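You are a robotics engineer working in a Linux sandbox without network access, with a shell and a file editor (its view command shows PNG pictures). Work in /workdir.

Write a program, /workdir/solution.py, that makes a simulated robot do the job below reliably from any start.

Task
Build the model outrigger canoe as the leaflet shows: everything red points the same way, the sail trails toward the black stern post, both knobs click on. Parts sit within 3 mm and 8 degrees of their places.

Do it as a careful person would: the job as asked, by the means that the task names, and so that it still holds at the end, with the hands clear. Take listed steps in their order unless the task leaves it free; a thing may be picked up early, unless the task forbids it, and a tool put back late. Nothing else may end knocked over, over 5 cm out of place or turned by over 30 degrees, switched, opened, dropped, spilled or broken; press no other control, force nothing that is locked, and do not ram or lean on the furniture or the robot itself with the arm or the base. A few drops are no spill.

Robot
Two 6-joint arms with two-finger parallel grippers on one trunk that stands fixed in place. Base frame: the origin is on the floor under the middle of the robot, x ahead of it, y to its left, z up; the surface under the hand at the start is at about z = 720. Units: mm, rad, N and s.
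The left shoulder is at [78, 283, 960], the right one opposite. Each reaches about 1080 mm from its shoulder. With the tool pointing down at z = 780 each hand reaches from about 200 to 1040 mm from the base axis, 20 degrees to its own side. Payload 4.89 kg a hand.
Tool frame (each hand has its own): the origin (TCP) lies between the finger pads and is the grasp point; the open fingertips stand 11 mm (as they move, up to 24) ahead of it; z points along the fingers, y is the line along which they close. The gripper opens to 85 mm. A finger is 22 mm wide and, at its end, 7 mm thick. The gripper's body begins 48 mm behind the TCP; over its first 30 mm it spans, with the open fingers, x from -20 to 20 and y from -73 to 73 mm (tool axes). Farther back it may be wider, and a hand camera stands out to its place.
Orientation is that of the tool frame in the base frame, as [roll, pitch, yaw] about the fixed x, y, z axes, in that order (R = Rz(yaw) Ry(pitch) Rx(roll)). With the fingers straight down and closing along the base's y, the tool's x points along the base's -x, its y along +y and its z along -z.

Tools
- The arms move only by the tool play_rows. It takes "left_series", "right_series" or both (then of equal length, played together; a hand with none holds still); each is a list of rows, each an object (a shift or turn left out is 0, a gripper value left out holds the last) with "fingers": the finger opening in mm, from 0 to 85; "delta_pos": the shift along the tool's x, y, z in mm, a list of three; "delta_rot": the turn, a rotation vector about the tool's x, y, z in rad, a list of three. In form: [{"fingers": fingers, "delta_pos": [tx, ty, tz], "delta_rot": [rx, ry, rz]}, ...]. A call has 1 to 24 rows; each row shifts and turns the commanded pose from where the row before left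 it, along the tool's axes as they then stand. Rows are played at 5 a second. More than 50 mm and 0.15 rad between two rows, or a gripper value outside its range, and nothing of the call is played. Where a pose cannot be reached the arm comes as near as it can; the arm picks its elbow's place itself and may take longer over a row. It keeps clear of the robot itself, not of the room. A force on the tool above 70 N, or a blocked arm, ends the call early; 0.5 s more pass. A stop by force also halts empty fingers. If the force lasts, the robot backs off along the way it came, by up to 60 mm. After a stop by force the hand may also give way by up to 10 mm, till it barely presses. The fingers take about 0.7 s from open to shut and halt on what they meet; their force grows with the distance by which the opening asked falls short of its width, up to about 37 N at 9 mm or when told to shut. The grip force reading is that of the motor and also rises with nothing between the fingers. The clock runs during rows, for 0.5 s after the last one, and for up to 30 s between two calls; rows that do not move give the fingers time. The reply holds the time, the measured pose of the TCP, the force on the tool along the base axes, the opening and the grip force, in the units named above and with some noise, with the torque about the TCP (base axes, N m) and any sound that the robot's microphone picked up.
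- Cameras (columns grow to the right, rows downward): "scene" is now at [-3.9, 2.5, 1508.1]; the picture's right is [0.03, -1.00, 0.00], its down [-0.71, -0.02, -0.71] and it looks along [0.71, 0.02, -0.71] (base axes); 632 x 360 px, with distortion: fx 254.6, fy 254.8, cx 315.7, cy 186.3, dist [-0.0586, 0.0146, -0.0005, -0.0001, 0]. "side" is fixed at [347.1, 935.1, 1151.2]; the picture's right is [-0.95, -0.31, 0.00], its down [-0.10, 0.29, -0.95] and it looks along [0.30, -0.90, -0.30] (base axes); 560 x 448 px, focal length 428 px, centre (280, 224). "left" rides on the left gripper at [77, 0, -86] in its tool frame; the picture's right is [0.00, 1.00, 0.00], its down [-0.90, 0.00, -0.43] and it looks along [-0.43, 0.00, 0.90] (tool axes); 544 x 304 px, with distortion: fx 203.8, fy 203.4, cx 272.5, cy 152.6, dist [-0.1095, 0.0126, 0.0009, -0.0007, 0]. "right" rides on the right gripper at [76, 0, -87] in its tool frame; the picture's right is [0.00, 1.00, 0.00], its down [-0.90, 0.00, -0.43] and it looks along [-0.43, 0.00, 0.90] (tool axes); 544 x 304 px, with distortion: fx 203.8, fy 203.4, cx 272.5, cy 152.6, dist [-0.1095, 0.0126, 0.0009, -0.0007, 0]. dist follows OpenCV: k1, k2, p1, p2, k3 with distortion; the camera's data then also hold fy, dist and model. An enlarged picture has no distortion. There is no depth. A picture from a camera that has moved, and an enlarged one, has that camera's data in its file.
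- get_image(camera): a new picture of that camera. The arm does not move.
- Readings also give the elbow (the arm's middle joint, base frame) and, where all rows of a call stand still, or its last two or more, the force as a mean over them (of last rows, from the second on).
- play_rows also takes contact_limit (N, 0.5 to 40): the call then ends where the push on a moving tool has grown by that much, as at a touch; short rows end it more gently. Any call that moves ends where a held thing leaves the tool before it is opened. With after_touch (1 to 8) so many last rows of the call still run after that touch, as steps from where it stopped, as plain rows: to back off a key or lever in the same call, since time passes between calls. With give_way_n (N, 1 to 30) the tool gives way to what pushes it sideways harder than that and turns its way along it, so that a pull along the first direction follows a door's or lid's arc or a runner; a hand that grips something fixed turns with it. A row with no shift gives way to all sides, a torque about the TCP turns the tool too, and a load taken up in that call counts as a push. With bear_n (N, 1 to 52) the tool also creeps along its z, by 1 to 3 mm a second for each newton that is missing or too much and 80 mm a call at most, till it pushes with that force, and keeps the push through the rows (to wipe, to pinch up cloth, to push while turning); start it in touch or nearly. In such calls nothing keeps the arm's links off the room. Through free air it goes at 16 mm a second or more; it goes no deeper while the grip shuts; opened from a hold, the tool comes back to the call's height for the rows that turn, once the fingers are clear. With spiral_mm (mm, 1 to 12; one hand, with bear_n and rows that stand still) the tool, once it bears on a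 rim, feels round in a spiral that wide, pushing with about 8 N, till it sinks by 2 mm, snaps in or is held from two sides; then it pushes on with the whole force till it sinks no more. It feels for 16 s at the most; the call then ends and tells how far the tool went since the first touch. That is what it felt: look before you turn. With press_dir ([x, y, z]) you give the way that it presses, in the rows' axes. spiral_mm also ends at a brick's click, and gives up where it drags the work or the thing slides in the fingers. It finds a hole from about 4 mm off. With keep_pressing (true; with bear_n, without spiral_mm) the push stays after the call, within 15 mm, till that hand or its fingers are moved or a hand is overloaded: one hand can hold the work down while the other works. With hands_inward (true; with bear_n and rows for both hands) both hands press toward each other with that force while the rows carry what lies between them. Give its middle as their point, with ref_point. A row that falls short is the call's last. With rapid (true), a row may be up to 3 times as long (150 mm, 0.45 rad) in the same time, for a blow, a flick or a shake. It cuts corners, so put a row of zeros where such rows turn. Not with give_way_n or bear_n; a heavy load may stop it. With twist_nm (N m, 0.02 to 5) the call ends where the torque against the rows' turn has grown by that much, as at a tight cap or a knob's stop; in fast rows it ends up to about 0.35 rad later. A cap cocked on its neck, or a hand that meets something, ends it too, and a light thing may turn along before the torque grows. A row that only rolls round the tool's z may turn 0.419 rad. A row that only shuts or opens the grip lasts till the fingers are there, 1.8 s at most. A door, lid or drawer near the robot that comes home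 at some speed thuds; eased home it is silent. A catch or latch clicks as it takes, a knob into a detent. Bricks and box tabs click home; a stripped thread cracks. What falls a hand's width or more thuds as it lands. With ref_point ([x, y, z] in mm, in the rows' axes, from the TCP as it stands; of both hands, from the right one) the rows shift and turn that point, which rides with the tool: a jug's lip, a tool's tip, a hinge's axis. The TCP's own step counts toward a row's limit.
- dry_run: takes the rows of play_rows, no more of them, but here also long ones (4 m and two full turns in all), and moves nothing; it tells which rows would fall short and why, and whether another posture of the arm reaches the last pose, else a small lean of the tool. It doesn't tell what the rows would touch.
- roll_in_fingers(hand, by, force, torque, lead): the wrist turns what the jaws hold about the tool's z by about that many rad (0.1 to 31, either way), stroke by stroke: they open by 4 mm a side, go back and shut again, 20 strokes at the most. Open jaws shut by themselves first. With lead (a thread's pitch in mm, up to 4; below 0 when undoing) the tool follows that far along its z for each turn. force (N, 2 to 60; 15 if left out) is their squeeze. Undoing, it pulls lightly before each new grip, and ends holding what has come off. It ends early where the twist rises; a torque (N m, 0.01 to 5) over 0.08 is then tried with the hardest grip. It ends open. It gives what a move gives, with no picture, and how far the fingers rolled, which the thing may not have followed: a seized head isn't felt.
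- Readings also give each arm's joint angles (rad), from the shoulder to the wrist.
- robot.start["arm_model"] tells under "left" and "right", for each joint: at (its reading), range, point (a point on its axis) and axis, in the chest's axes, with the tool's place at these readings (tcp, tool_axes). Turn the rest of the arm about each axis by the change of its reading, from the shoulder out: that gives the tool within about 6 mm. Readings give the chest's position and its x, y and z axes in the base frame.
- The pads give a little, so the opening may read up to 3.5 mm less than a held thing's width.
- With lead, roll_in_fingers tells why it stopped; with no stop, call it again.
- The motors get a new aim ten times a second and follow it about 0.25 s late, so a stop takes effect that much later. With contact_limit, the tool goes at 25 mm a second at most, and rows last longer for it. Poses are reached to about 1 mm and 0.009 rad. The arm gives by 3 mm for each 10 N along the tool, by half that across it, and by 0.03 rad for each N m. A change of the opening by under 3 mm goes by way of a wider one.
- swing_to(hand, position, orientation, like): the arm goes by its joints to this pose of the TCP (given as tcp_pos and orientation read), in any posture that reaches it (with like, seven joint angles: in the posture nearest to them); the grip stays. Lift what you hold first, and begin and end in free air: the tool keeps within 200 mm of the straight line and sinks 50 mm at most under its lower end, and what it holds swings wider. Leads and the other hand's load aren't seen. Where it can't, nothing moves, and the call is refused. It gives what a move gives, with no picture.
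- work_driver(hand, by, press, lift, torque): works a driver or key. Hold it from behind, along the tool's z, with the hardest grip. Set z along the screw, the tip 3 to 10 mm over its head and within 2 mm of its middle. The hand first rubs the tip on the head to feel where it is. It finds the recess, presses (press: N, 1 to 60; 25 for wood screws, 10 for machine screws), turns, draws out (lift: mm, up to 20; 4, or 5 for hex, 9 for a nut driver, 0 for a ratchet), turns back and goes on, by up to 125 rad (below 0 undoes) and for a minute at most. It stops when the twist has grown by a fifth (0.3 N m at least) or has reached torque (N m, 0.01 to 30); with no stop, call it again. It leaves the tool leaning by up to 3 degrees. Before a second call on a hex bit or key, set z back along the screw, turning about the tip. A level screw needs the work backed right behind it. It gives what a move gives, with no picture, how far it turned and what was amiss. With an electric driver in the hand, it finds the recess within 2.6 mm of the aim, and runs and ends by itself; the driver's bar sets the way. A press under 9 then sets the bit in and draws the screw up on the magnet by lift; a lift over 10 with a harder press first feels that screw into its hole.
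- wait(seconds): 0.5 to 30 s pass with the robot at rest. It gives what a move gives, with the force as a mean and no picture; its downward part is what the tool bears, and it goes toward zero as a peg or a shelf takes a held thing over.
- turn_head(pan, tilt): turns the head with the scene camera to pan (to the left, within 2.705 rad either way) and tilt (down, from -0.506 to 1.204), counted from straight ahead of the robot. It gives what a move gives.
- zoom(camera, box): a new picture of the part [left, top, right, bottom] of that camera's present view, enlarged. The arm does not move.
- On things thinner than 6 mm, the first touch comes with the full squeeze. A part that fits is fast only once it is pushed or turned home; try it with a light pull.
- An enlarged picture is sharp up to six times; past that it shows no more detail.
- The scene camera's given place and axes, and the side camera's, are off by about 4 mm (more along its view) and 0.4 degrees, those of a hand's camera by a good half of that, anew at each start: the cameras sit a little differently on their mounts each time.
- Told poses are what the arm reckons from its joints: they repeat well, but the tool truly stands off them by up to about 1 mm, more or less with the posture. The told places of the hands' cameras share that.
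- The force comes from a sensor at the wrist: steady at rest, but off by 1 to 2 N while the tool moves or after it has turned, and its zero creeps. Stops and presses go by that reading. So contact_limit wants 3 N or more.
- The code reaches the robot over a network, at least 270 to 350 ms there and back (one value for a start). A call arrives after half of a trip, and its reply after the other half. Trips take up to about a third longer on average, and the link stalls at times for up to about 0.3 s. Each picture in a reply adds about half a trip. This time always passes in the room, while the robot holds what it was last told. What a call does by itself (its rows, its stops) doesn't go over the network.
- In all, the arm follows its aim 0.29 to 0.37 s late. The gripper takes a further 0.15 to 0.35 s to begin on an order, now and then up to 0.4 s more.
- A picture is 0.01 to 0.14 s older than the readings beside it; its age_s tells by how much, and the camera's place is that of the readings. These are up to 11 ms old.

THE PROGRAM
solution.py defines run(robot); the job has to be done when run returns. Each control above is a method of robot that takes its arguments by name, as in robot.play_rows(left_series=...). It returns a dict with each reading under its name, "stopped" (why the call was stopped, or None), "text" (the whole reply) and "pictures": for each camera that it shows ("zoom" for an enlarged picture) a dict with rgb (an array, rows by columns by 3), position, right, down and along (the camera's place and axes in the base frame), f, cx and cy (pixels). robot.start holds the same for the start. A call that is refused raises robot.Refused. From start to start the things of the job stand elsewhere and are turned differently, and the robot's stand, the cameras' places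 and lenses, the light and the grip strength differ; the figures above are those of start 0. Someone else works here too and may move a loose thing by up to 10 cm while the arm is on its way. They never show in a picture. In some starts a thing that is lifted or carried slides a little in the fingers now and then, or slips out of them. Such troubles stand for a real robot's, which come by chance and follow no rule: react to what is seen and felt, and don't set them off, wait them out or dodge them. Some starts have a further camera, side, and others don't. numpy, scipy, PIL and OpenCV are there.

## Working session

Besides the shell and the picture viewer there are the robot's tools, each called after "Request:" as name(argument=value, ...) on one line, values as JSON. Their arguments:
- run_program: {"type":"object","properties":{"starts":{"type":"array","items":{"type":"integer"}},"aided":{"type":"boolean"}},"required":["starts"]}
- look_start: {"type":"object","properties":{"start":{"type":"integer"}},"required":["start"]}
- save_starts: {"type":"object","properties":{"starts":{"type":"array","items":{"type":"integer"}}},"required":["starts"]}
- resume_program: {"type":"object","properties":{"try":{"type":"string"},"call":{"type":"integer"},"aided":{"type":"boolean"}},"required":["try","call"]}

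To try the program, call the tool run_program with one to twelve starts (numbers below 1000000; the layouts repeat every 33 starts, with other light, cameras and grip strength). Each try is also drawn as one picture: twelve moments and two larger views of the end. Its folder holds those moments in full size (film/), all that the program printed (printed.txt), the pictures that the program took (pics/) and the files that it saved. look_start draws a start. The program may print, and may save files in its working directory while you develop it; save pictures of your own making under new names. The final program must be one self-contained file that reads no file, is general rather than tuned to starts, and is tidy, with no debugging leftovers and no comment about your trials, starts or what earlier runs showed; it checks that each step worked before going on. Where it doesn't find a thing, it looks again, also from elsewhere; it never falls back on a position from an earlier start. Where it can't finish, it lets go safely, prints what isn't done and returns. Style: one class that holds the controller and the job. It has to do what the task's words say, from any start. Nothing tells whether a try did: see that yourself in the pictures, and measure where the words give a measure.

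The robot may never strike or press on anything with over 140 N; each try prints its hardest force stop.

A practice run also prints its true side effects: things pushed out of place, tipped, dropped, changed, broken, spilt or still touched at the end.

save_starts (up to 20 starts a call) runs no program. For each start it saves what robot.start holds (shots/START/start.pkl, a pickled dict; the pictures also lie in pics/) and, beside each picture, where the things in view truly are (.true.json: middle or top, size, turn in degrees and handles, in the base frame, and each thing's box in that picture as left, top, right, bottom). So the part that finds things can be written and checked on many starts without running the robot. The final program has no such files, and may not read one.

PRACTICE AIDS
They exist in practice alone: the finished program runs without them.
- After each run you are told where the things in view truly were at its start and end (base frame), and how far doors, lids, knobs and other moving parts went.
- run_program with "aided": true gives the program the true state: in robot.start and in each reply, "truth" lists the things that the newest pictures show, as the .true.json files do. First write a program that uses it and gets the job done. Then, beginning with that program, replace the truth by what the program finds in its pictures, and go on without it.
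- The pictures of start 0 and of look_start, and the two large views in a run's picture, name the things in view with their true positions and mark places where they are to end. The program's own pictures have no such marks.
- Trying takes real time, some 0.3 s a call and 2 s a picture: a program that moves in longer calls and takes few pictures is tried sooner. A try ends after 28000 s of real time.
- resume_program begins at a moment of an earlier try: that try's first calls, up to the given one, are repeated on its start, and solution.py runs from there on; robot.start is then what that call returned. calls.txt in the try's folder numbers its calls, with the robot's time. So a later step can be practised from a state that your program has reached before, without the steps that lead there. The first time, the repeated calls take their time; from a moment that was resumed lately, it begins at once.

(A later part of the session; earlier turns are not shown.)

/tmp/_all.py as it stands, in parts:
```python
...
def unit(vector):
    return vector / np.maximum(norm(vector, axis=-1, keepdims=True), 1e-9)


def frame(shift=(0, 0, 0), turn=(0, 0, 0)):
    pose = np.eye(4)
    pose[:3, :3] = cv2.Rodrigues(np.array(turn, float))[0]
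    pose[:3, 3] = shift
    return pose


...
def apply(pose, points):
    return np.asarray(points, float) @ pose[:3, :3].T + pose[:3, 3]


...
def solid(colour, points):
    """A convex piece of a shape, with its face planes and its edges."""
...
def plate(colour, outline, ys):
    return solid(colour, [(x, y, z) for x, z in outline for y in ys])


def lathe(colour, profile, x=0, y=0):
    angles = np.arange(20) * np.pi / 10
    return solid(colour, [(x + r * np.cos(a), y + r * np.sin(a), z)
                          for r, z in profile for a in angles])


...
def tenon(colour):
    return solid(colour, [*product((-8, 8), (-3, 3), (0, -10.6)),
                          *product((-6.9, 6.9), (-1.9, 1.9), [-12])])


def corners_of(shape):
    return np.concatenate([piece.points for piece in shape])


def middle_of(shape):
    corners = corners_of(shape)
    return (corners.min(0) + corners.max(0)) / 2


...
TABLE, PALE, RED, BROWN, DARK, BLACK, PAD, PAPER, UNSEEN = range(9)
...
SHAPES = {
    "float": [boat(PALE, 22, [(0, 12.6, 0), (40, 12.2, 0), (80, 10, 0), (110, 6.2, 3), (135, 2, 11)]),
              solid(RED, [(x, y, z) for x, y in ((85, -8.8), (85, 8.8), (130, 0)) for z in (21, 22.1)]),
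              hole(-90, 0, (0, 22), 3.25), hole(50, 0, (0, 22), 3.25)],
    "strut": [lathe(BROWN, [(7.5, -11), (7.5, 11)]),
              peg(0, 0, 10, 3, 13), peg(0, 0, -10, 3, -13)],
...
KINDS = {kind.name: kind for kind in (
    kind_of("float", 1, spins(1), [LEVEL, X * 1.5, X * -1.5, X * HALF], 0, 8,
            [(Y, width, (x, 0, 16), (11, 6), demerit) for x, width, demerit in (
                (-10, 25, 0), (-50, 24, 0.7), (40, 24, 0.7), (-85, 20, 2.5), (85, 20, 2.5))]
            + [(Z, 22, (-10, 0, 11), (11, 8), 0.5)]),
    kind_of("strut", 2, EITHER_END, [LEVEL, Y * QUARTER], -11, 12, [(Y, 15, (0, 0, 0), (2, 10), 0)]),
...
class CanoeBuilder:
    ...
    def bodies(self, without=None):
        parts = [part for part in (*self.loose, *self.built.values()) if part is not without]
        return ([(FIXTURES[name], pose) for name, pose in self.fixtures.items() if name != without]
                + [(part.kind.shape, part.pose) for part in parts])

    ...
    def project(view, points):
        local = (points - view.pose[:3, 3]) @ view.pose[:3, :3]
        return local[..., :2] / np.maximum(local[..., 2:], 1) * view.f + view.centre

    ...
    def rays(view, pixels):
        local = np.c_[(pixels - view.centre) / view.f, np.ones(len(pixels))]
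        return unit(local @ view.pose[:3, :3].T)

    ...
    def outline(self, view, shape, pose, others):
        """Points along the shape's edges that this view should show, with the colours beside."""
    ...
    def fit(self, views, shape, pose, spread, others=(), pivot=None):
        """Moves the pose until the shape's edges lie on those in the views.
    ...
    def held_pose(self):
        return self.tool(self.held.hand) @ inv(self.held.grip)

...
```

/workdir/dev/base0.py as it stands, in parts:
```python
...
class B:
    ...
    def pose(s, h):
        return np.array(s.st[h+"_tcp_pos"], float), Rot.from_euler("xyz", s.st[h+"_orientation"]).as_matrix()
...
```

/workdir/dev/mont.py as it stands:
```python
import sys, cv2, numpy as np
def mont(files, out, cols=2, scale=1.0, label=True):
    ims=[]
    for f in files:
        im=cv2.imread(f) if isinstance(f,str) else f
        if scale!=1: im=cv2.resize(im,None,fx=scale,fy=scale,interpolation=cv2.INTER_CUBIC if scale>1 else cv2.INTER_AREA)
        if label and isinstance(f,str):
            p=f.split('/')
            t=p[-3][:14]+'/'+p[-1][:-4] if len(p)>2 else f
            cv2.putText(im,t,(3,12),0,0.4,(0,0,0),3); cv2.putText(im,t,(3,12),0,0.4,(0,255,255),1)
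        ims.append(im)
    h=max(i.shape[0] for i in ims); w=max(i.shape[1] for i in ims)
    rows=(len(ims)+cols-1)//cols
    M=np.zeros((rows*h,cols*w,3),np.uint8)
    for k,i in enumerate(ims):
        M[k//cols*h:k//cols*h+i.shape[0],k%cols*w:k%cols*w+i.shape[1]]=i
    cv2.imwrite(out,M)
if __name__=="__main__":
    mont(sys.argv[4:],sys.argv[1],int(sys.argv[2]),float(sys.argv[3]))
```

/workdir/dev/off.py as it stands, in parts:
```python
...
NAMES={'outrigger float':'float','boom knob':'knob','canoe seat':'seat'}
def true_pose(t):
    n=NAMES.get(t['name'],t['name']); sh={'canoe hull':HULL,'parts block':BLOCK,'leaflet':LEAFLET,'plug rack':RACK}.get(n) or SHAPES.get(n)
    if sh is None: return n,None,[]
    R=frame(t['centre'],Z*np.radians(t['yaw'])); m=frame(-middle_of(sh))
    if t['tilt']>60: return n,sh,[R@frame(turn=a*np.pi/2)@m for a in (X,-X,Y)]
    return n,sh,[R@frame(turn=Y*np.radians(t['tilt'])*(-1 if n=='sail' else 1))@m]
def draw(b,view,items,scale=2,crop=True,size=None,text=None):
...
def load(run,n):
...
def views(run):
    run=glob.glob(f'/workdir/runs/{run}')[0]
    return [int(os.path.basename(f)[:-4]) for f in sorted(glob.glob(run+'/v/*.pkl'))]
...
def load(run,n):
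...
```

View /tmp/m.png

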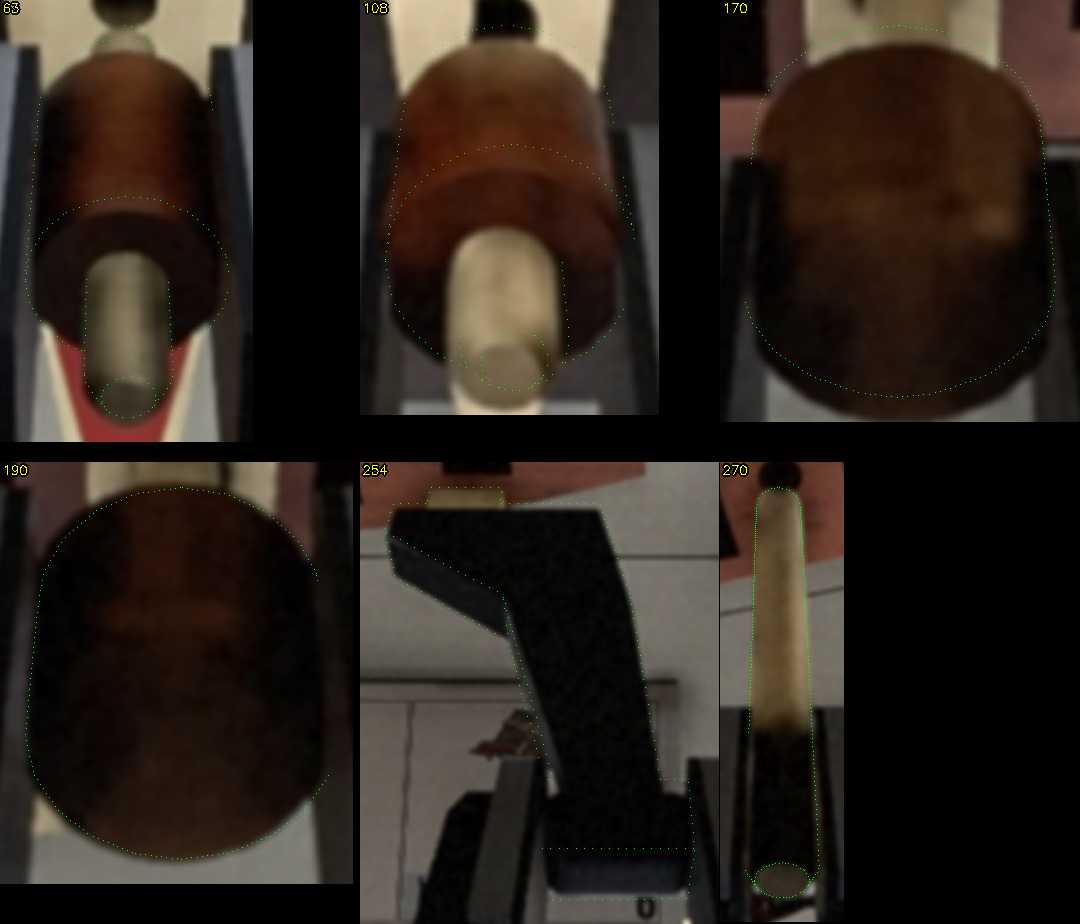

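```bash
cd /workdir && cat >> dev/off.py <<'E'
def at_truth(kind,pose,d):
    c=apply(pose,middle_of(kind.shape))
    e=min([np.array(t['centre'])-c for t in d['truth'] if NAMES.get(t['name'],t['name'])==kind.name],key=norm)
    return frame(e)@pose
def rectify(b,v,P,xs,zs,y=0,k=6,gain=1,gamma=.5,shape=None,step=10):
    "picture laid on the plane y of pose P; x right, z up"
    gx,gz=np.meshgrid(np.arange(xs[0]*k,xs[1]*k)/k,np.arange(zs[1]*k,zs[0]*k,-1)/k)
    px=b.project(v,apply(P,np.stack([gx,0*gx+y,gz],2))).astype(np.float32)
    im=(np.clip(cv2.remap(v.level,px,None,cv2.INTER_CUBIC)*gain,0,1)[:,:,::-1]**gamma*255).astype(np.uint8).copy()
    for x in range(int(np.ceil(xs[0]/step))*step,xs[1],step):
        im[::4,(x-xs[0])*k]=(0,255,255); cv2.putText(im,str(x),((x-xs[0])*k+1,10),0,.33,(0,255,255),1)
    for z in range(int(np.floor(zs[0]/step))*step+step,zs[1],step):
        im[(zs[1]-z)*k,::4]=(0,255,255); cv2.putText(im,str(z),(0,(zs[1]-z)*k-1),0,.33,(0,255,255),1)
    if shape:
        q=b.outline(v,shape,P,[])[1]; eye=apply(inv(P),v.pose[:3,3]); r=b.rays(v,q)@P[:3,:3]; p=eye+r*((y-eye[1])/r[:,1:2])
        for a in p: cv2.circle(im,(int((a[0]-xs[0])*k),int((zs[1]-a[2])*k)),0,(0,0,255))
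    return im
E
cat > /tmp/a.py <<'E'
exec(open('/workdir/dev/off.py').read())
ims=[]
K=KINDS['stern post']
for run,n in (('011_start6',247),('011_start6',260),('011_start1',250),('011_start1',257),('011_start1',291),('011_start6',263),('011_start1',294),('011_start6',270)):
    b,v,d=load(run,n)
    T=[t for t in d['truth'] if t['name']=='stern post']
    if not T: continue
    print(n,T[0])
    P=true_pose(T[0])[2][0]
    y=6*np.sign(apply(inv(P),v.pose[:3,3])[1]); print(apply(inv(P),v.pose[:3,3]))
    ims.append(rectify(b,v,P,(-52,20),(-15,95),y,5,2))
mont(ims,'/tmp/m.png',3)
E
python3 /tmp/a.py
```

```text
247 {'name': 'stern post', 'centre': [801.0, 319.0, 779.0], 'size': [58.0, 14.0, 98.0], 'yaw': -90.0, 'tilt': 0, 'foot_top_z': [730.0, 828.0]}
[ -21.92 -119.23  191.35]
260 {'name': 'stern post', 'centre': [785.0, 184.0, 825.0], 'size': [58.0, 14.0, 98.0], 'yaw': -90.0, 'tilt': 0, 'foot_top_z': [776.0, 874.0]}
[ -30.77 -121.87  181.77]
250 {'name': 'stern post', 'centre': [816.0, 354.0, 779.0], 'size': [58.0, 14.0, 98.0], 'yaw': -81.0, 'tilt': 0, 'foot_top_z': [730.0, 828.0]}
[ -27.08 -104.81  205.47]
257 {'name': 'stern post', 'centre': [785.0, 235.0, 848.0], 'size': [58.0, 14.0, 98.0], 'yaw': -90.0, 'tilt': 0, 'foot_top_z': [798.0, 897.0]}
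[-32.38 -93.05 165.83]
291 {'name': 'stern post', 'centre': [786.0, 235.0, 825.0], 'size': [58.0, 14.0, 98.0], 'yaw': -89.0, 'tilt': 0, 'foot_top_z': [776.0, 874.0]}
[ -30.22 -117.25  191.9 ]
263 {'name': 'stern post', 'centre': [785.0, 184.0, 825.0], 'size': [58.0, 14.0, 98.0], 'yaw': -90.0, 'tilt': 0, 'foot_top_z': [776.0, 874.0]}
[-130.2  -188.8   152.52]
294 {'name': 'stern post', 'centre': [786.0, 235.0, 825.0], 'size': [58.0, 14.0, 98.0], 'yaw': -89.0, 'tilt': 0, 'foot_top_z': [776.0, 874.0]}
[-117.92 -181.17  152.91]
270 {'name': 'stern post', 'centre': [785.0, 184.0, 825.0], 'size': [58.0, 14.0, 98.0], 'yaw': -90.0, 'tilt': 0, 'foot_top_z': [776.0, 874.0]}
[152.73 -89.29 185.73]
```

View /tmp/m.png

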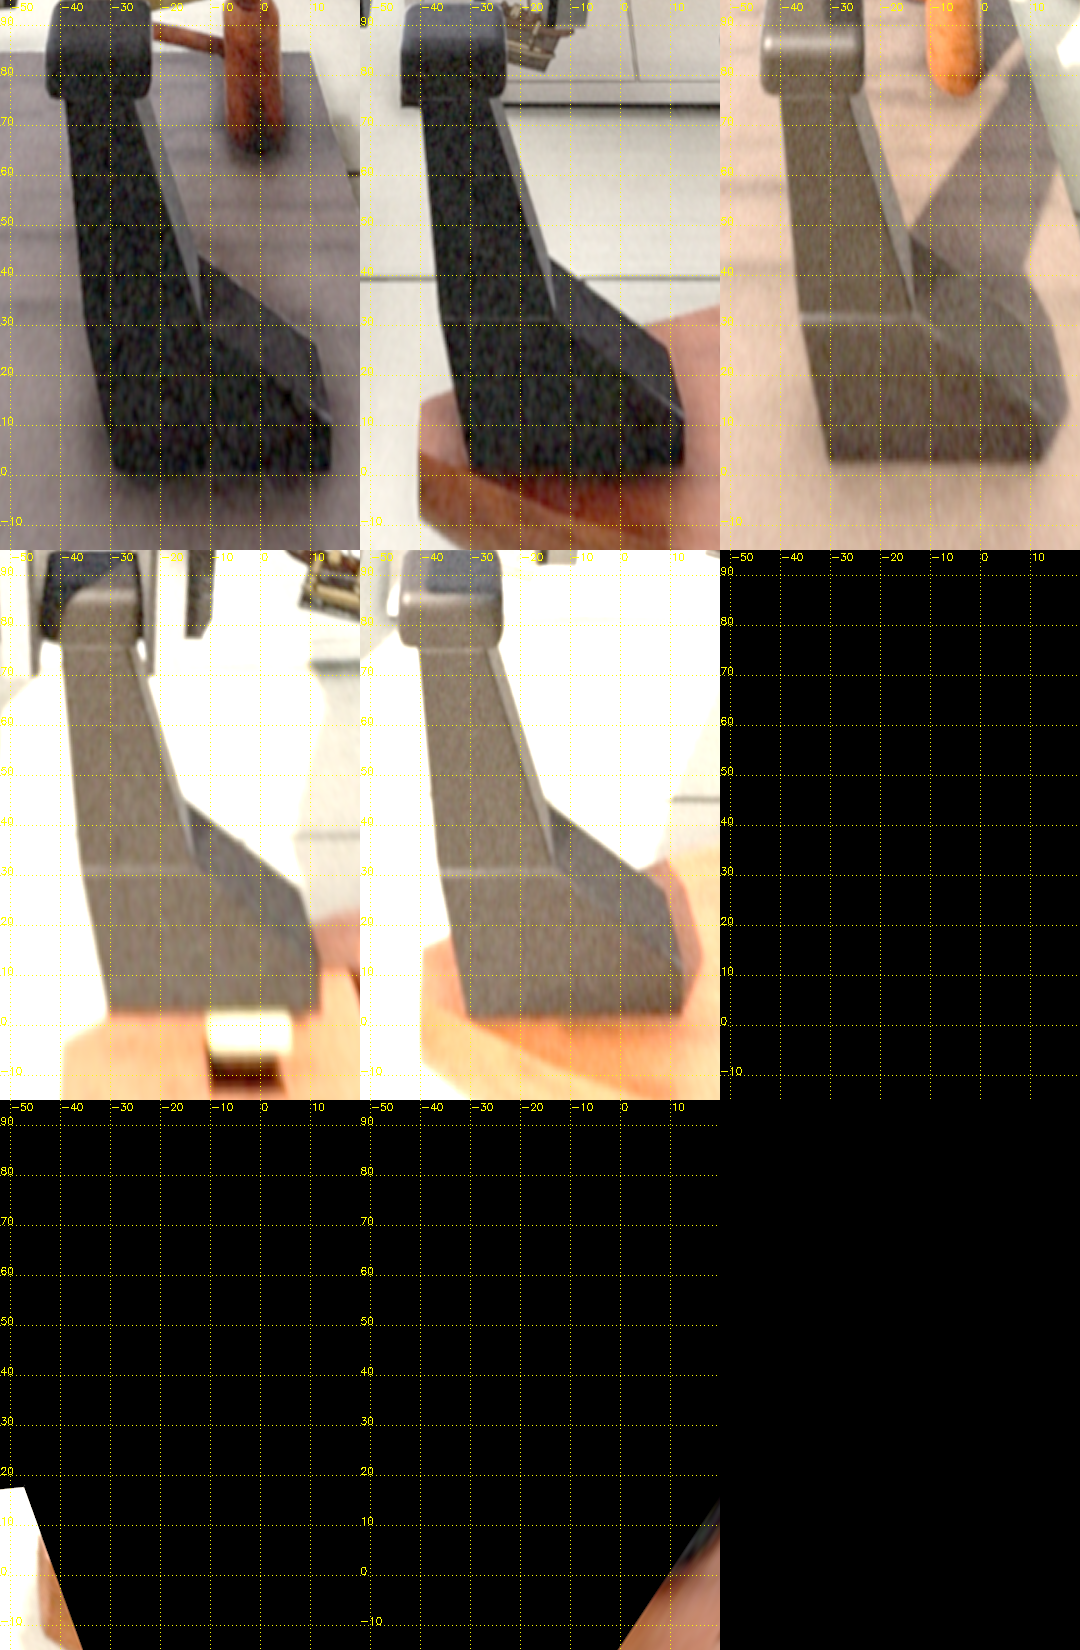

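```bash
cd /workdir && cat > dev/tune.py <<'E'
"close-ups of each kind with true poses, for tuning the models"
exec(open('/workdir/dev/off.py').read())
def cases(name,runs):
    out=[]
    for run in runs:
        last=None
        for n in views(run):
            d=pickle.load(open(glob.glob(f'/workdir/runs/{run}')[0]+f'/v/{n:03d}.pkl','rb'))
            if d['camera']=='scene' or not any(NAMES.get(t['name'],t['name'])==name for t in d['truth']): continue
            w=d['world']; held=w['held'] and w['held']['kind']==name
            if held and last==len(w['built']): continue
            if held: last=len(w['built'])
            b,v,d=load(run,n)
            parts=[p for p in (*b.loose,*b.built.values()) if p.kind.name==name]+([SimpleNamespace(kind=KINDS[name],pose=b.held_pose())] if held else [])
            for p in parts:
                P=at_truth(p.kind,p.pose,d)
                if norm((P-p.pose)[:3,3])>8: continue
                px=b.project(v,apply(P,corners_of(p.kind.shape))); sc=v.f/norm(P[:3,3]-v.pose[:3,3])
                if sc>1.2 and (px>0).all() and (px<v.size).all():
                    out.append((f'{run[:3]}/{run.split("start")[1]}/{n}'+('h' if held and p is parts[-1] else ''),b,v,P,b.bodies(p)+([(b.held.kind.shape,b.held_pose())] if b.held and not(held and p is parts[-1]) else []),sc))
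    return out
def score(C,shape,spread=(2,2,2,.01,.01,.02),verbose=False):
    R=[]
    for tag,b,v,P,others,sc in C:
        f=b.fit([v],shape,P,spread,others); c=apply(P,middle_of(shape)); e=apply(f.pose,middle_of(shape))-c; r=unit(c-v.pose[:3,3])
        if f.count>30: R.append((f.support,e@r,norm(e-r*(e@r))))
        if verbose: print('   ',tag,'sc %.1f sup %.2f n %d'%(sc,f.support,f.count),'depth %.1f'%(e@r),e)
    R=np.array(R); return 'n %d sup %.3f depth %.2f±%.2f lat %.2f'%(len(R),R[:,0].mean(),R[:,1].mean(),R[:,1].std(),R[:,2].mean())
E
cat > /tmp/a.py <<'E'
exec(open('/workdir/dev/tune.py').read())
runs=['011_start6','011_start1']
for name in KINDS:
    C=cases(name,runs)[:14]
    if C: print(name,score(C,SHAPES[name]),flush=True)
def rbox(col,xs,ys,zs,r):
    return solid(col,[np.array(c)+r*unit(np.array(d)*s)-r*np.array(s) for c,s in zip(product(xs,ys,zs),product((-1,1),repeat=3)) for d in list(product((0,1),repeat=3))[1:]])
C=cases('stern post',runs)
for a,n,r in ((5,4.5,2.5),(5,4,2.5),(5,4.5,3),(5,4.5,2),(4.5,4,2.5),(5.5,5,2.5)):
    sh=[plate(BLACK,[(-30,0),(14,0),(14,10),(-12,30),(-36,30)],(-a,a)),plate(BLACK,[(-36,30),(-12,30),(-25,75),(-40,75)],(-n,n)),rbox(BLACK,(-44,-22),(-7,7),(74,86),r),tenon(PALE)]
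    print(a,n,r,score(C,sh))
C=cases('knob',runs); print(score(C,SHAPES['knob'],verbose=True))
ims=[draw(b,v,[(SHAPES['knob'],b.fit([v],SHAPES['knob'],P,(1,1,.01,.001,.001,.001),o).pose)],size=(330,330),text=t) for t,b,v,P,o,sc in C if sc>3][:8]
mont(ims,'/tmp/m.png',4)
E
python3 /tmp/a.py
```

```text
strut n 11 sup 0.588 depth 1.55±1.72 lat 0.50
boom n 8 sup 0.843 depth -0.37±0.44 lat 0.50
knob n 14 sup 0.790 depth -2.87±0.83 lat 0.58
seat n 13 sup 0.828 depth -0.07±0.41 lat 0.33
stern post n 6 sup 0.650 depth 6.10±1.42 lat 0.96
prow board n 14 sup 0.737 depth 1.35±1.00 lat 0.73
mast n 4 sup 0.817 depth -3.00±0.97 lat 0.41
5 4.5 2.5 n 6 sup 0.727 depth 2.02±0.93 lat 0.80
5 4 2.5 n 6 sup 0.702 depth 1.67±0.87 lat 0.81
5 4.5 3 n 6 sup 0.734 depth 1.32±0.80 lat 0.78
5 4.5 2 n 6 sup 0.715 depth 2.20±1.00 lat 0.77
4.5 4 2.5 n 6 sup 0.656 depth 1.18±0.87 lat 0.66
5.5 5 2.5 n 6 sup 0.759 depth 3.07±0.98 lat 0.88
    011/6/163 sc 3.5 sup 0.91 n 208 depth -2.8 [-0.13  1.12  2.66]
    011/6/170h sc 3.5 sup 0.72 n 181 depth -3.4 [-1.32  0.22  3.45]
    011/6/180 sc 7.7 sup 0.71 n 208 depth -4.7 [-2.95 -0.3   3.6 ]
    011/6/183 sc 3.5 sup 0.94 n 206 depth -2.4 [-0.12  0.89  2.22]
    011/6/190h sc 3.4 sup 0.60 n 181 depth -3.1 [-1.89 -0.29  2.39]
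    011/6/200 sc 7.7 sup 0.77 n 207 depth -3.0 [-1.   -0.47  2.86]
    011/6/254 sc 1.3 sup 0.77 n 125 depth -2.9 [-1.41  0.93  2.43]
    011/6/257 sc 1.6 sup 0.71 n 154 depth -4.1 [-2.55  1.57  2.93]
    011/6/270 sc 1.4 sup 0.81 n 131 depth -2.7 [-1.36 -0.67  2.25]
    011/6/270 sc 1.5 sup 0.81 n 110 depth -3.0 [-0.81  0.58  2.92]
    011/6/274 sc 1.5 sup 0.82 n 138 depth -2.4 [-1.62 -0.73  1.71]
    011/6/274 sc 1.5 sup 0.84 n 115 depth -1.3 [-0.54  0.31  1.19]
    011/6/278 sc 1.5 sup 0.83 n 136 depth -2.9 [-1.58 -1.    2.19]
    011/6/278 sc 1.5 sup 0.82 n 112 depth -1.6 [-0.4   0.05  1.69]
    011/6/282 sc 1.5 sup 0.77 n 135 depth -2.9 [-1.65 -1.12  2.18]
    011/6/282 sc 1.5 sup 0.78 n 111 depth -2.2 [-0.78  0.28  2.15]
    011/6/286 sc 1.4 sup 0.73 n 133 depth -2.3 [-1.28 -0.65  1.77]
    011/6/286 sc 1.4 sup 0.83 n 109 depth -2.5 [-0.68  0.74  2.42]
    011/6/290 sc 1.4 sup 0.79 n 131 depth -2.7 [-1.61 -0.69  2.13]
    011/6/290 sc 1.4 sup 0.82 n 107 depth -2.2 [-0.62  0.6   2.07]
    011/6/294 sc 1.4 sup 0.69 n 131 depth -3.5 [-1.8  -0.94  2.82]
    011/6/294 sc 1.4 sup 0.74 n 106 depth -2.4 [-0.71  0.54  2.28]
    011/6/298 sc 1.4 sup 0.77 n 133 depth -3.2 [-1.91 -1.11  2.38]
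    011/6/298 sc 1.4 sup 0.80 n 108 depth -1.7 [-0.58  0.3   1.72]
    011/1/148 sc 3.5 sup 0.91 n 207 depth -3.5 [-1.52  0.08  3.27]
    011/1/155h sc 3.5 sup 0.68 n 195 depth -3.6 [-2.75  0.11  2.43]
    011/1/169 sc 7.6 sup 0.72 n 208 depth -4.1 [-2.33 -0.67  3.4 ]
    011/1/172 sc 3.5 sup 0.84 n 208 depth -3.5 [-1.69 -0.71  3.07]
    011/1/179h sc 3.5 sup 0.69 n 191 depth -3.4 [-2.18 -0.27  2.65]
    011/1/193 sc 7.5 sup 0.70 n 208 depth -4.2 [-2.73  0.1   3.15]
    011/1/257 sc 1.5 sup 0.77 n 137 depth -2.3 [-0.69  1.45  1.68]
    011/1/261 sc 1.6 sup 0.78 n 141 depth -1.9 [-0.86  1.12  1.26]
    011/1/265 sc 1.6 sup 0.74 n 141 depth -2.4 [-1.1   1.31  1.71]
    011/1/269 sc 1.5 sup 0.75 n 141 depth -2.2 [-0.7   1.27  1.72]
    011/1/273 sc 1.5 sup 0.76 n 137 depth -1.7 [-0.49  1.1   1.3 ]
    011/1/277 sc 1.5 sup 0.74 n 137 depth -1.1 [-0.25  0.84  0.77]
    011/1/281 sc 1.5 sup 0.68 n 136 depth -0.5 [0.12 0.64 0.3 ]
    011/1/285 sc 1.5 sup 0.75 n 139 depth -2.6 [-0.87  1.69  1.82]
    011/1/288 sc 1.6 sup 0.74 n 157 depth -2.4 [-0.67  1.53  1.89]
    011/1/301 sc 1.5 sup 0.71 n 131 depth -1.6 [-0.71  0.6   1.86]
    011/1/301 sc 1.5 sup 0.77 n 110 depth -0.6 [-0.04  0.48  0.46]
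    011/1/305 sc 1.5 sup 0.73 n 137 depth -1.7 [-1.05  0.49  1.73]
    011/1/305 sc 1.5 sup 0.80 n 114 depth -1.0 [-0.39  0.57  0.71]
    011/1/309 sc 1.5 sup 0.72 n 135 depth -1.6 [-0.8   0.59  1.77]
    011/1/309 sc 1.5 sup 0.79 n 113 depth -0.7 [-0.15  0.42  0.59]
    011/1/313 sc 1.5 sup 0.72 n 136 depth -1.7 [-0.65  0.43  1.97]
    011/1/313 sc 1.5 sup 0.79 n 113 depth -0.2 [0.13 0.26 0.26]
    011/1/317 sc 1.5 sup 0.72 n 136 depth -1.7 [-0.83  0.61  1.88]
    011/1/317 sc 1.5 sup 0.81 n 113 depth -0.7 [-0.19  0.58  0.49]
    011/1/321 sc 1.5 sup 0.71 n 135 depth -1.2 [-0.68  0.92  1.5 ]
    011/1/321 sc 1.5 sup 0.79 n 113 depth -0.9 [-0.26  0.8   0.63]
    011/1/325 sc 1.5 sup 0.75 n 134 depth -1.6 [-0.67  0.64  1.85]
    011/1/325 sc 1.5 sup 0.78 n 111 depth -0.3 [0.22 0.55 0.27]
    011/1/329 sc 1.5 sup 0.77 n 133 depth -1.4 [-0.77  0.87  1.66]
    011/1/329 sc 1.5 sup 0.77 n 110 depth -0.6 [-0.2   0.76  0.24]
n 55 sup 0.767 depth -2.23±1.07 lat 0.61
```

View /tmp/m.png

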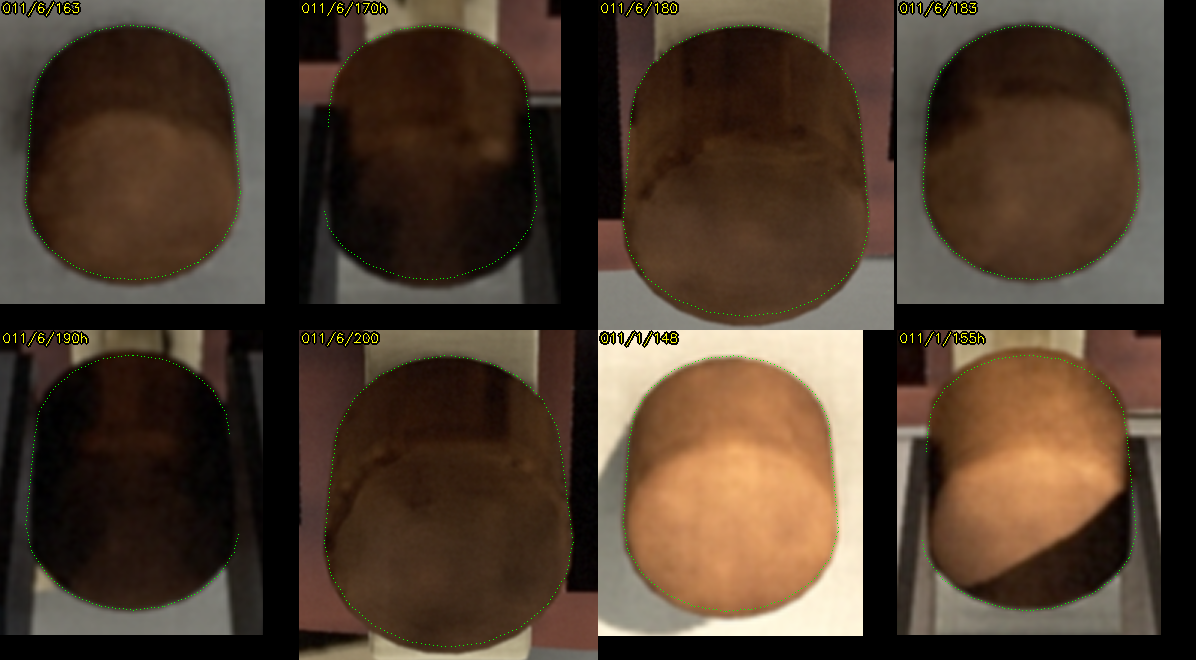

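```bash
cd /workdir && cat > /tmp/a.py <<'E'
exec(open('/workdir/dev/tune.py').read())
runs=['011_start6','011_start1']
def rbox(col,xs,ys,zs,r):
    return solid(col,[np.array(c)+r*unit(np.array(d)*s)-r*np.array(s) for c,s in zip(product(xs,ys,zs),product((-1,1),repeat=3)) for d in list(product((0,1),repeat=3))[1:]])
C=cases('stern post',runs)
for a,n,r,x1,xn,xb in ((6,5,3,12,-26,-40),(5.5,5,3,12,-26,-40),(5,4.5,3,12,-26,-40),(5.5,4.5,3,12,-26,-40),(5.5,5,3,13,-26,-40),(5.5,5,3,12,-25,-40),(5.5,5,4,12,-26,-40)):
    sh=[plate(BLACK,[(-30,0),(x1,0),(14,10),(-12,30),(-36,30)],(-a,a)),plate(BLACK,[(-36,30),(-12,30),(xn,75),(xb,75)],(-n,n)),rbox(BLACK,(-44,-22),(-7,7),(74,86),r),tenon(PALE)]
    print(a,n,r,x1,xn,score(C,sh))
C=[c for c in cases('knob',runs) if c[-1]>3]
for pr in ([(9.5,0),(9.5,14.5),(6,16.3),(2,17)],[(9.5,0),(9.5,15),(5,16.6),(2,17)],[(9.5,0),(9.5,14),(8.5,15.5),(2,17)],[(9.5,0),(9.5,14.5),(8,15.8),(2,17)]):
    print(pr,score(C,[lathe(BROWN,pr)]))
C=cases('strut',runs)
for r,h,pr,tip,ch in ((7.5,11,3,2,1.5),(7.5,11,3,2,2),(7.5,11,2.9,2,1.5),(7.4,11,3,2,1.5),(7.5,10.5,3,2,1.5)):
    print(r,h,pr,tip,ch,score(C,[lathe(BROWN,[(r,-h),(r,h)])]+[lathe(PALE,[(pr,10*s),(pr,(23-ch)*s),(tip,23*s)]) for s in (1,-1)]))
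ims=[draw(b,v,[(SHAPES['strut'],b.fit([v],SHAPES['strut'],P,(1,1,.01,.001,.001,.001),o).pose)],size=(260,400),text=t) for t,b,v,P,o,sc in C if sc>3][:8]
C=cases('mast',runs)
for L,r,t,ch in ((105,5,3.6,2.5),(106,5,3.6,2.5),(105,5,4,1.5),(106,5,4,2),(105,5.1,3.6,2.5)):
    print(L,r,t,ch,score(C,[lathe(PALE,[(t,52.5-L/2),(r,52.5-L/2+ch),(r,52.5+L/2-ch),(t,52.5+L/2)])]))
print([t for t in load('011_start6',263)[2]['truth'] if t['name'] in('mast','sail')])
C=cases('prow board',runs)
ims+=[draw(b,v,[(SHAPES['prow board'],b.fit([v],SHAPES['prow board'],P,(1,1,.01,.001,.001,.01),o).pose)],size=(260,400),text=t) for t,b,v,P,o,sc in C if sc>2][:7]
mont(ims,'/tmp/m.png',5)
E
python3 /tmp/a.py
```

```text
6 5 3 12 -26 n 6 sup 0.735 depth 2.10±0.86 lat 0.84
5.5 5 3 12 -26 n 6 sup 0.790 depth 1.71±0.91 lat 0.78
5 4.5 3 12 -26 n 6 sup 0.762 depth 0.82±0.77 lat 0.69
5.5 4.5 3 12 -26 n 6 sup 0.758 depth 1.26±0.81 lat 0.74
5.5 5 3 13 -26 n 6 sup 0.795 depth 1.73±0.90 lat 0.77
5.5 5 3 12 -25 n 6 sup 0.734 depth 2.16±0.94 lat 0.85
5.5 5 4 12 -26 n 6 sup 0.721 depth 1.22±0.95 lat 0.84
[(9.5, 0), (9.5, 14.5), (6, 16.3), (2, 17)] n 12 sup 0.748 depth -0.40±0.32 lat 0.55
[(9.5, 0), (9.5, 15), (5, 16.6), (2, 17)] n 12 sup 0.725 depth 1.00±0.52 lat 0.61
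[(9.5, 0), (9.5, 14), (8.5, 15.5), (2, 17)] n 12 sup 0.821 depth -1.16±0.52 lat 0.54
[(9.5, 0), (9.5, 14.5), (8, 15.8), (2, 17)] n 12 sup 0.819 depth -0.36±0.36 lat 0.55
7.5 11 3 2 1.5 n 15 sup 0.614 depth 1.50±1.89 lat 0.63
7.5 11 3 2 2 n 16 sup 0.618 depth 1.61±1.75 lat 0.59
7.5 11 2.9 2 1.5 n 14 sup 0.571 depth 1.57±1.80 lat 0.60
7.4 11 3 2 1.5 n 14 sup 0.604 depth 0.58±1.88 lat 0.60
7.5 10.5 3 2 1.5 n 15 sup 0.612 depth 1.00±1.47 lat 0.54
105 5 3.6 2.5 n 4 sup 0.817 depth -3.00±0.97 lat 0.41
106 5 3.6 2.5 n 4 sup 0.818 depth -2.96±0.79 lat 0.64
105 5 4 1.5 n 4 sup 0.798 depth -2.79±0.71 lat 0.66
106 5 4 2 n 4 sup 0.794 depth -2.57±0.75 lat 0.72
105 5.1 3.6 2.5 n 4 sup 0.830 depth -1.34±0.55 lat 0.81
[{'name': 'mast', 'centre': [691.0, 334.0, 777.0], 'size': [10.0, 10.0, 105.0], 'yaw': -90.0, 'tilt': 0, 'foot_top_z': [725.0, 830.0]}, {'name': 'sail', 'centre': [861.0, 337.0, 855.0], 'size': [97.0, 18.0, 229.0], 'yaw': -90.0, 'tilt': 2, 'foot_top_z': [739.0, 971.0]}]
```

View /tmp/m.png

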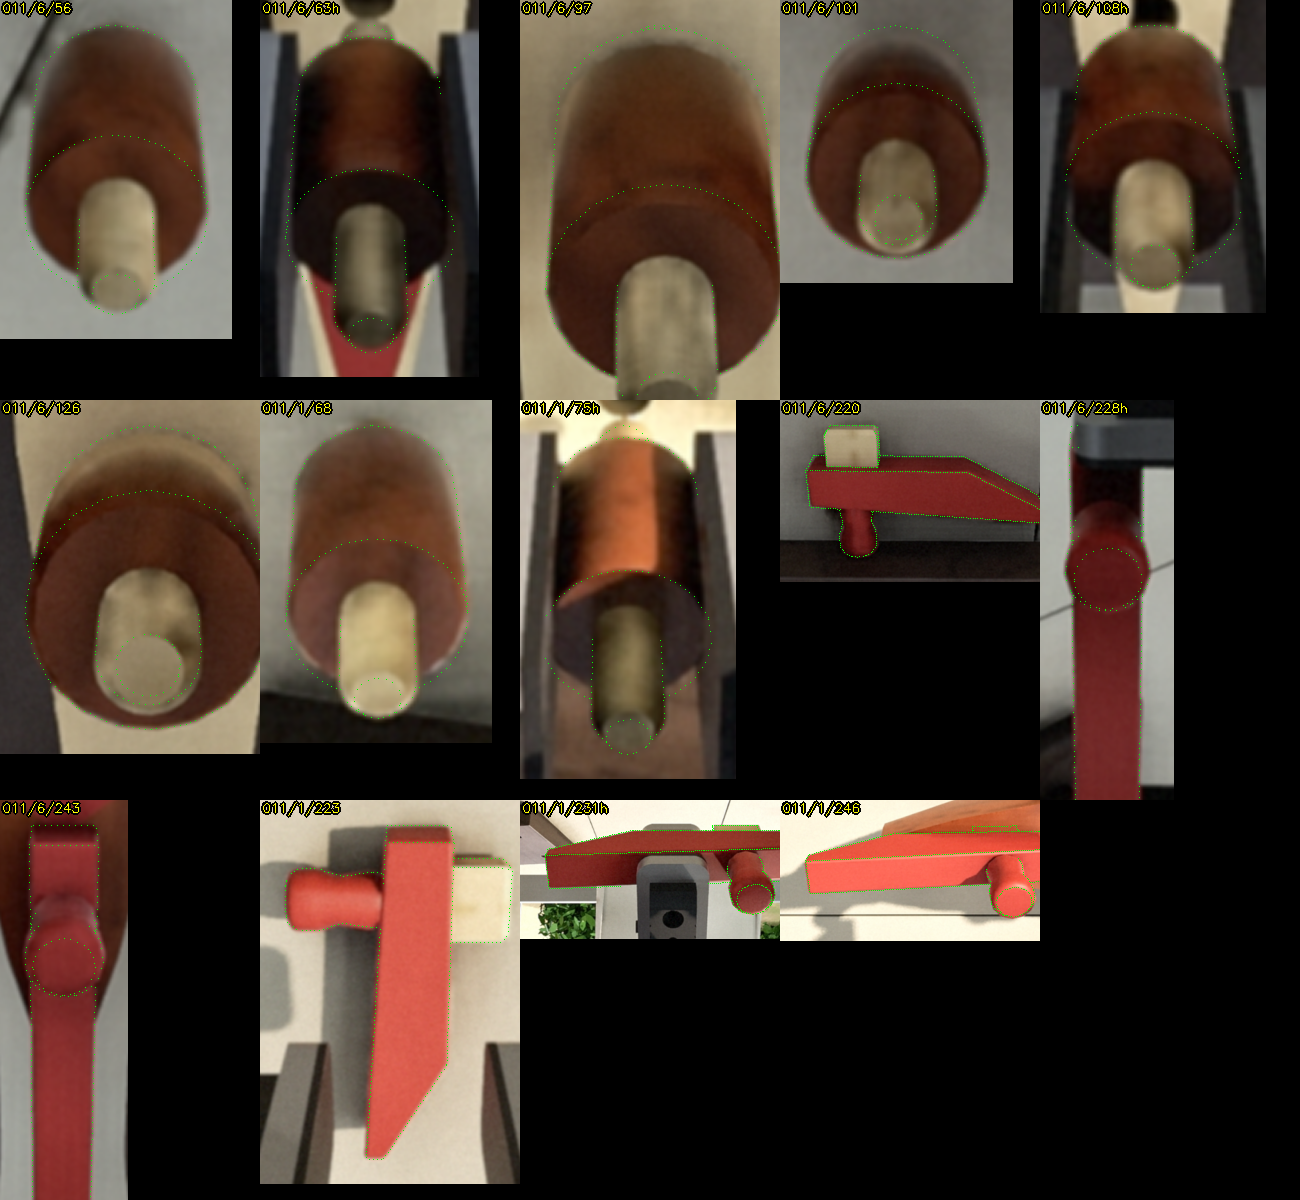

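```bash
cd /workdir && for n in 172 173 176 178 179 211 212 214 215; do awk "/^--- $n /{f=1} /^--- $((n+1)) /{f=0} f" runs/011_start6/texts.txt | grep -vE "^left_|elbow|chest|head pan|joint|torque|orientation" | tr '\n' ' ' | cut -c1-420; echo; done; sed -n 210,216p runs/011_start6/calls.txt | cut -c1-200
```

```text
--- 172 play_rows {'contact_limit': 14}  time_s: 370.8 right_tcp_pos: [789.8, 89.5, 827.5] right_contact_force: [-0.6, -0.2, 1.5] right_grip_width: 18.7 right_gripper_force: 20.9 stopped in row 13 (right hand): the force on the tool changed by as much as was asked; the commanded pose now lies on the row's line, as far along as the tool got 

--- 173 play_rows {'contact_limit': 20}  time_s: 374.6 right_tcp_pos: [789.2, 89.7, 816.9] right_contact_force: [-2.3, -2.1, 15.3] right_grip_width: 18.3 right_gripper_force: 21.1 heard: snap 

--- 176 play_rows {'contact_limit': 3}  time_s: 379.7 right_tcp_pos: [789.0, 89.8, 816.8] right_contact_force: [-1.4, -1.4, 8.2] right_grip_width: 18.3 right_gripper_force: 20.6 

--- 178 play_rows {}  time_s: 382.6 right_tcp_pos: [789.0, 89.8, 816.7] right_contact_force: [-0.2, 0.0, 0.0] right_mean force: [-0.02, -0.13, 0.07] right_grip_width: 27.3 right_gripper_force: 0.1 

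--- 179 play_rows {}  time_s: 385.0 right_tcp_pos: [782.1, 89.5, 851.5] right_contact_force: [0.6, -0.3, -0.8] right_grip_width: 27.3 right_gripper_force: 0.1 

--- 211 play_rows {}  time_s: 451.2 right_tcp_pos: [785.2, 43.5, 822.7] right_contact_force: [-0.3, -0.1, 0.0] right_grip_width: 62.0 right_gripper_force: 20.5 

--- 212 play_rows {'contact_limit': 14}  time_s: 454.8 right_tcp_pos: [785.6, 44.0, 806.6] right_contact_force: [-2.8, 0.2, 12.4] right_grip_width: 62.0 right_gripper_force: 21.0 

--- 214 play_rows {}  time_s: 457.4 right_tcp_pos: [785.6, 44.0, 806.7] right_contact_force: [0.2, -0.1, 0.2] right_mean force: [0.21, 0.11, 0.42] right_grip_width: 70.6 right_gripper_force: 0.0 

--- 215 play_rows {}  time_s: 459.8 right_tcp_pos: [785.2, 43.0, 839.0] right_contact_force: [0.8, 0.1, 0.0] right_grip_width: 70.6 right_gripper_force: 0.1 

210 449.2 s zoom
211 451.2 s play_rows
212 454.8 s play_rows
213 455.1 s zoom
214 457.4 s play_rows
215 459.8 s play_rows
216 460.3 s zoom
```

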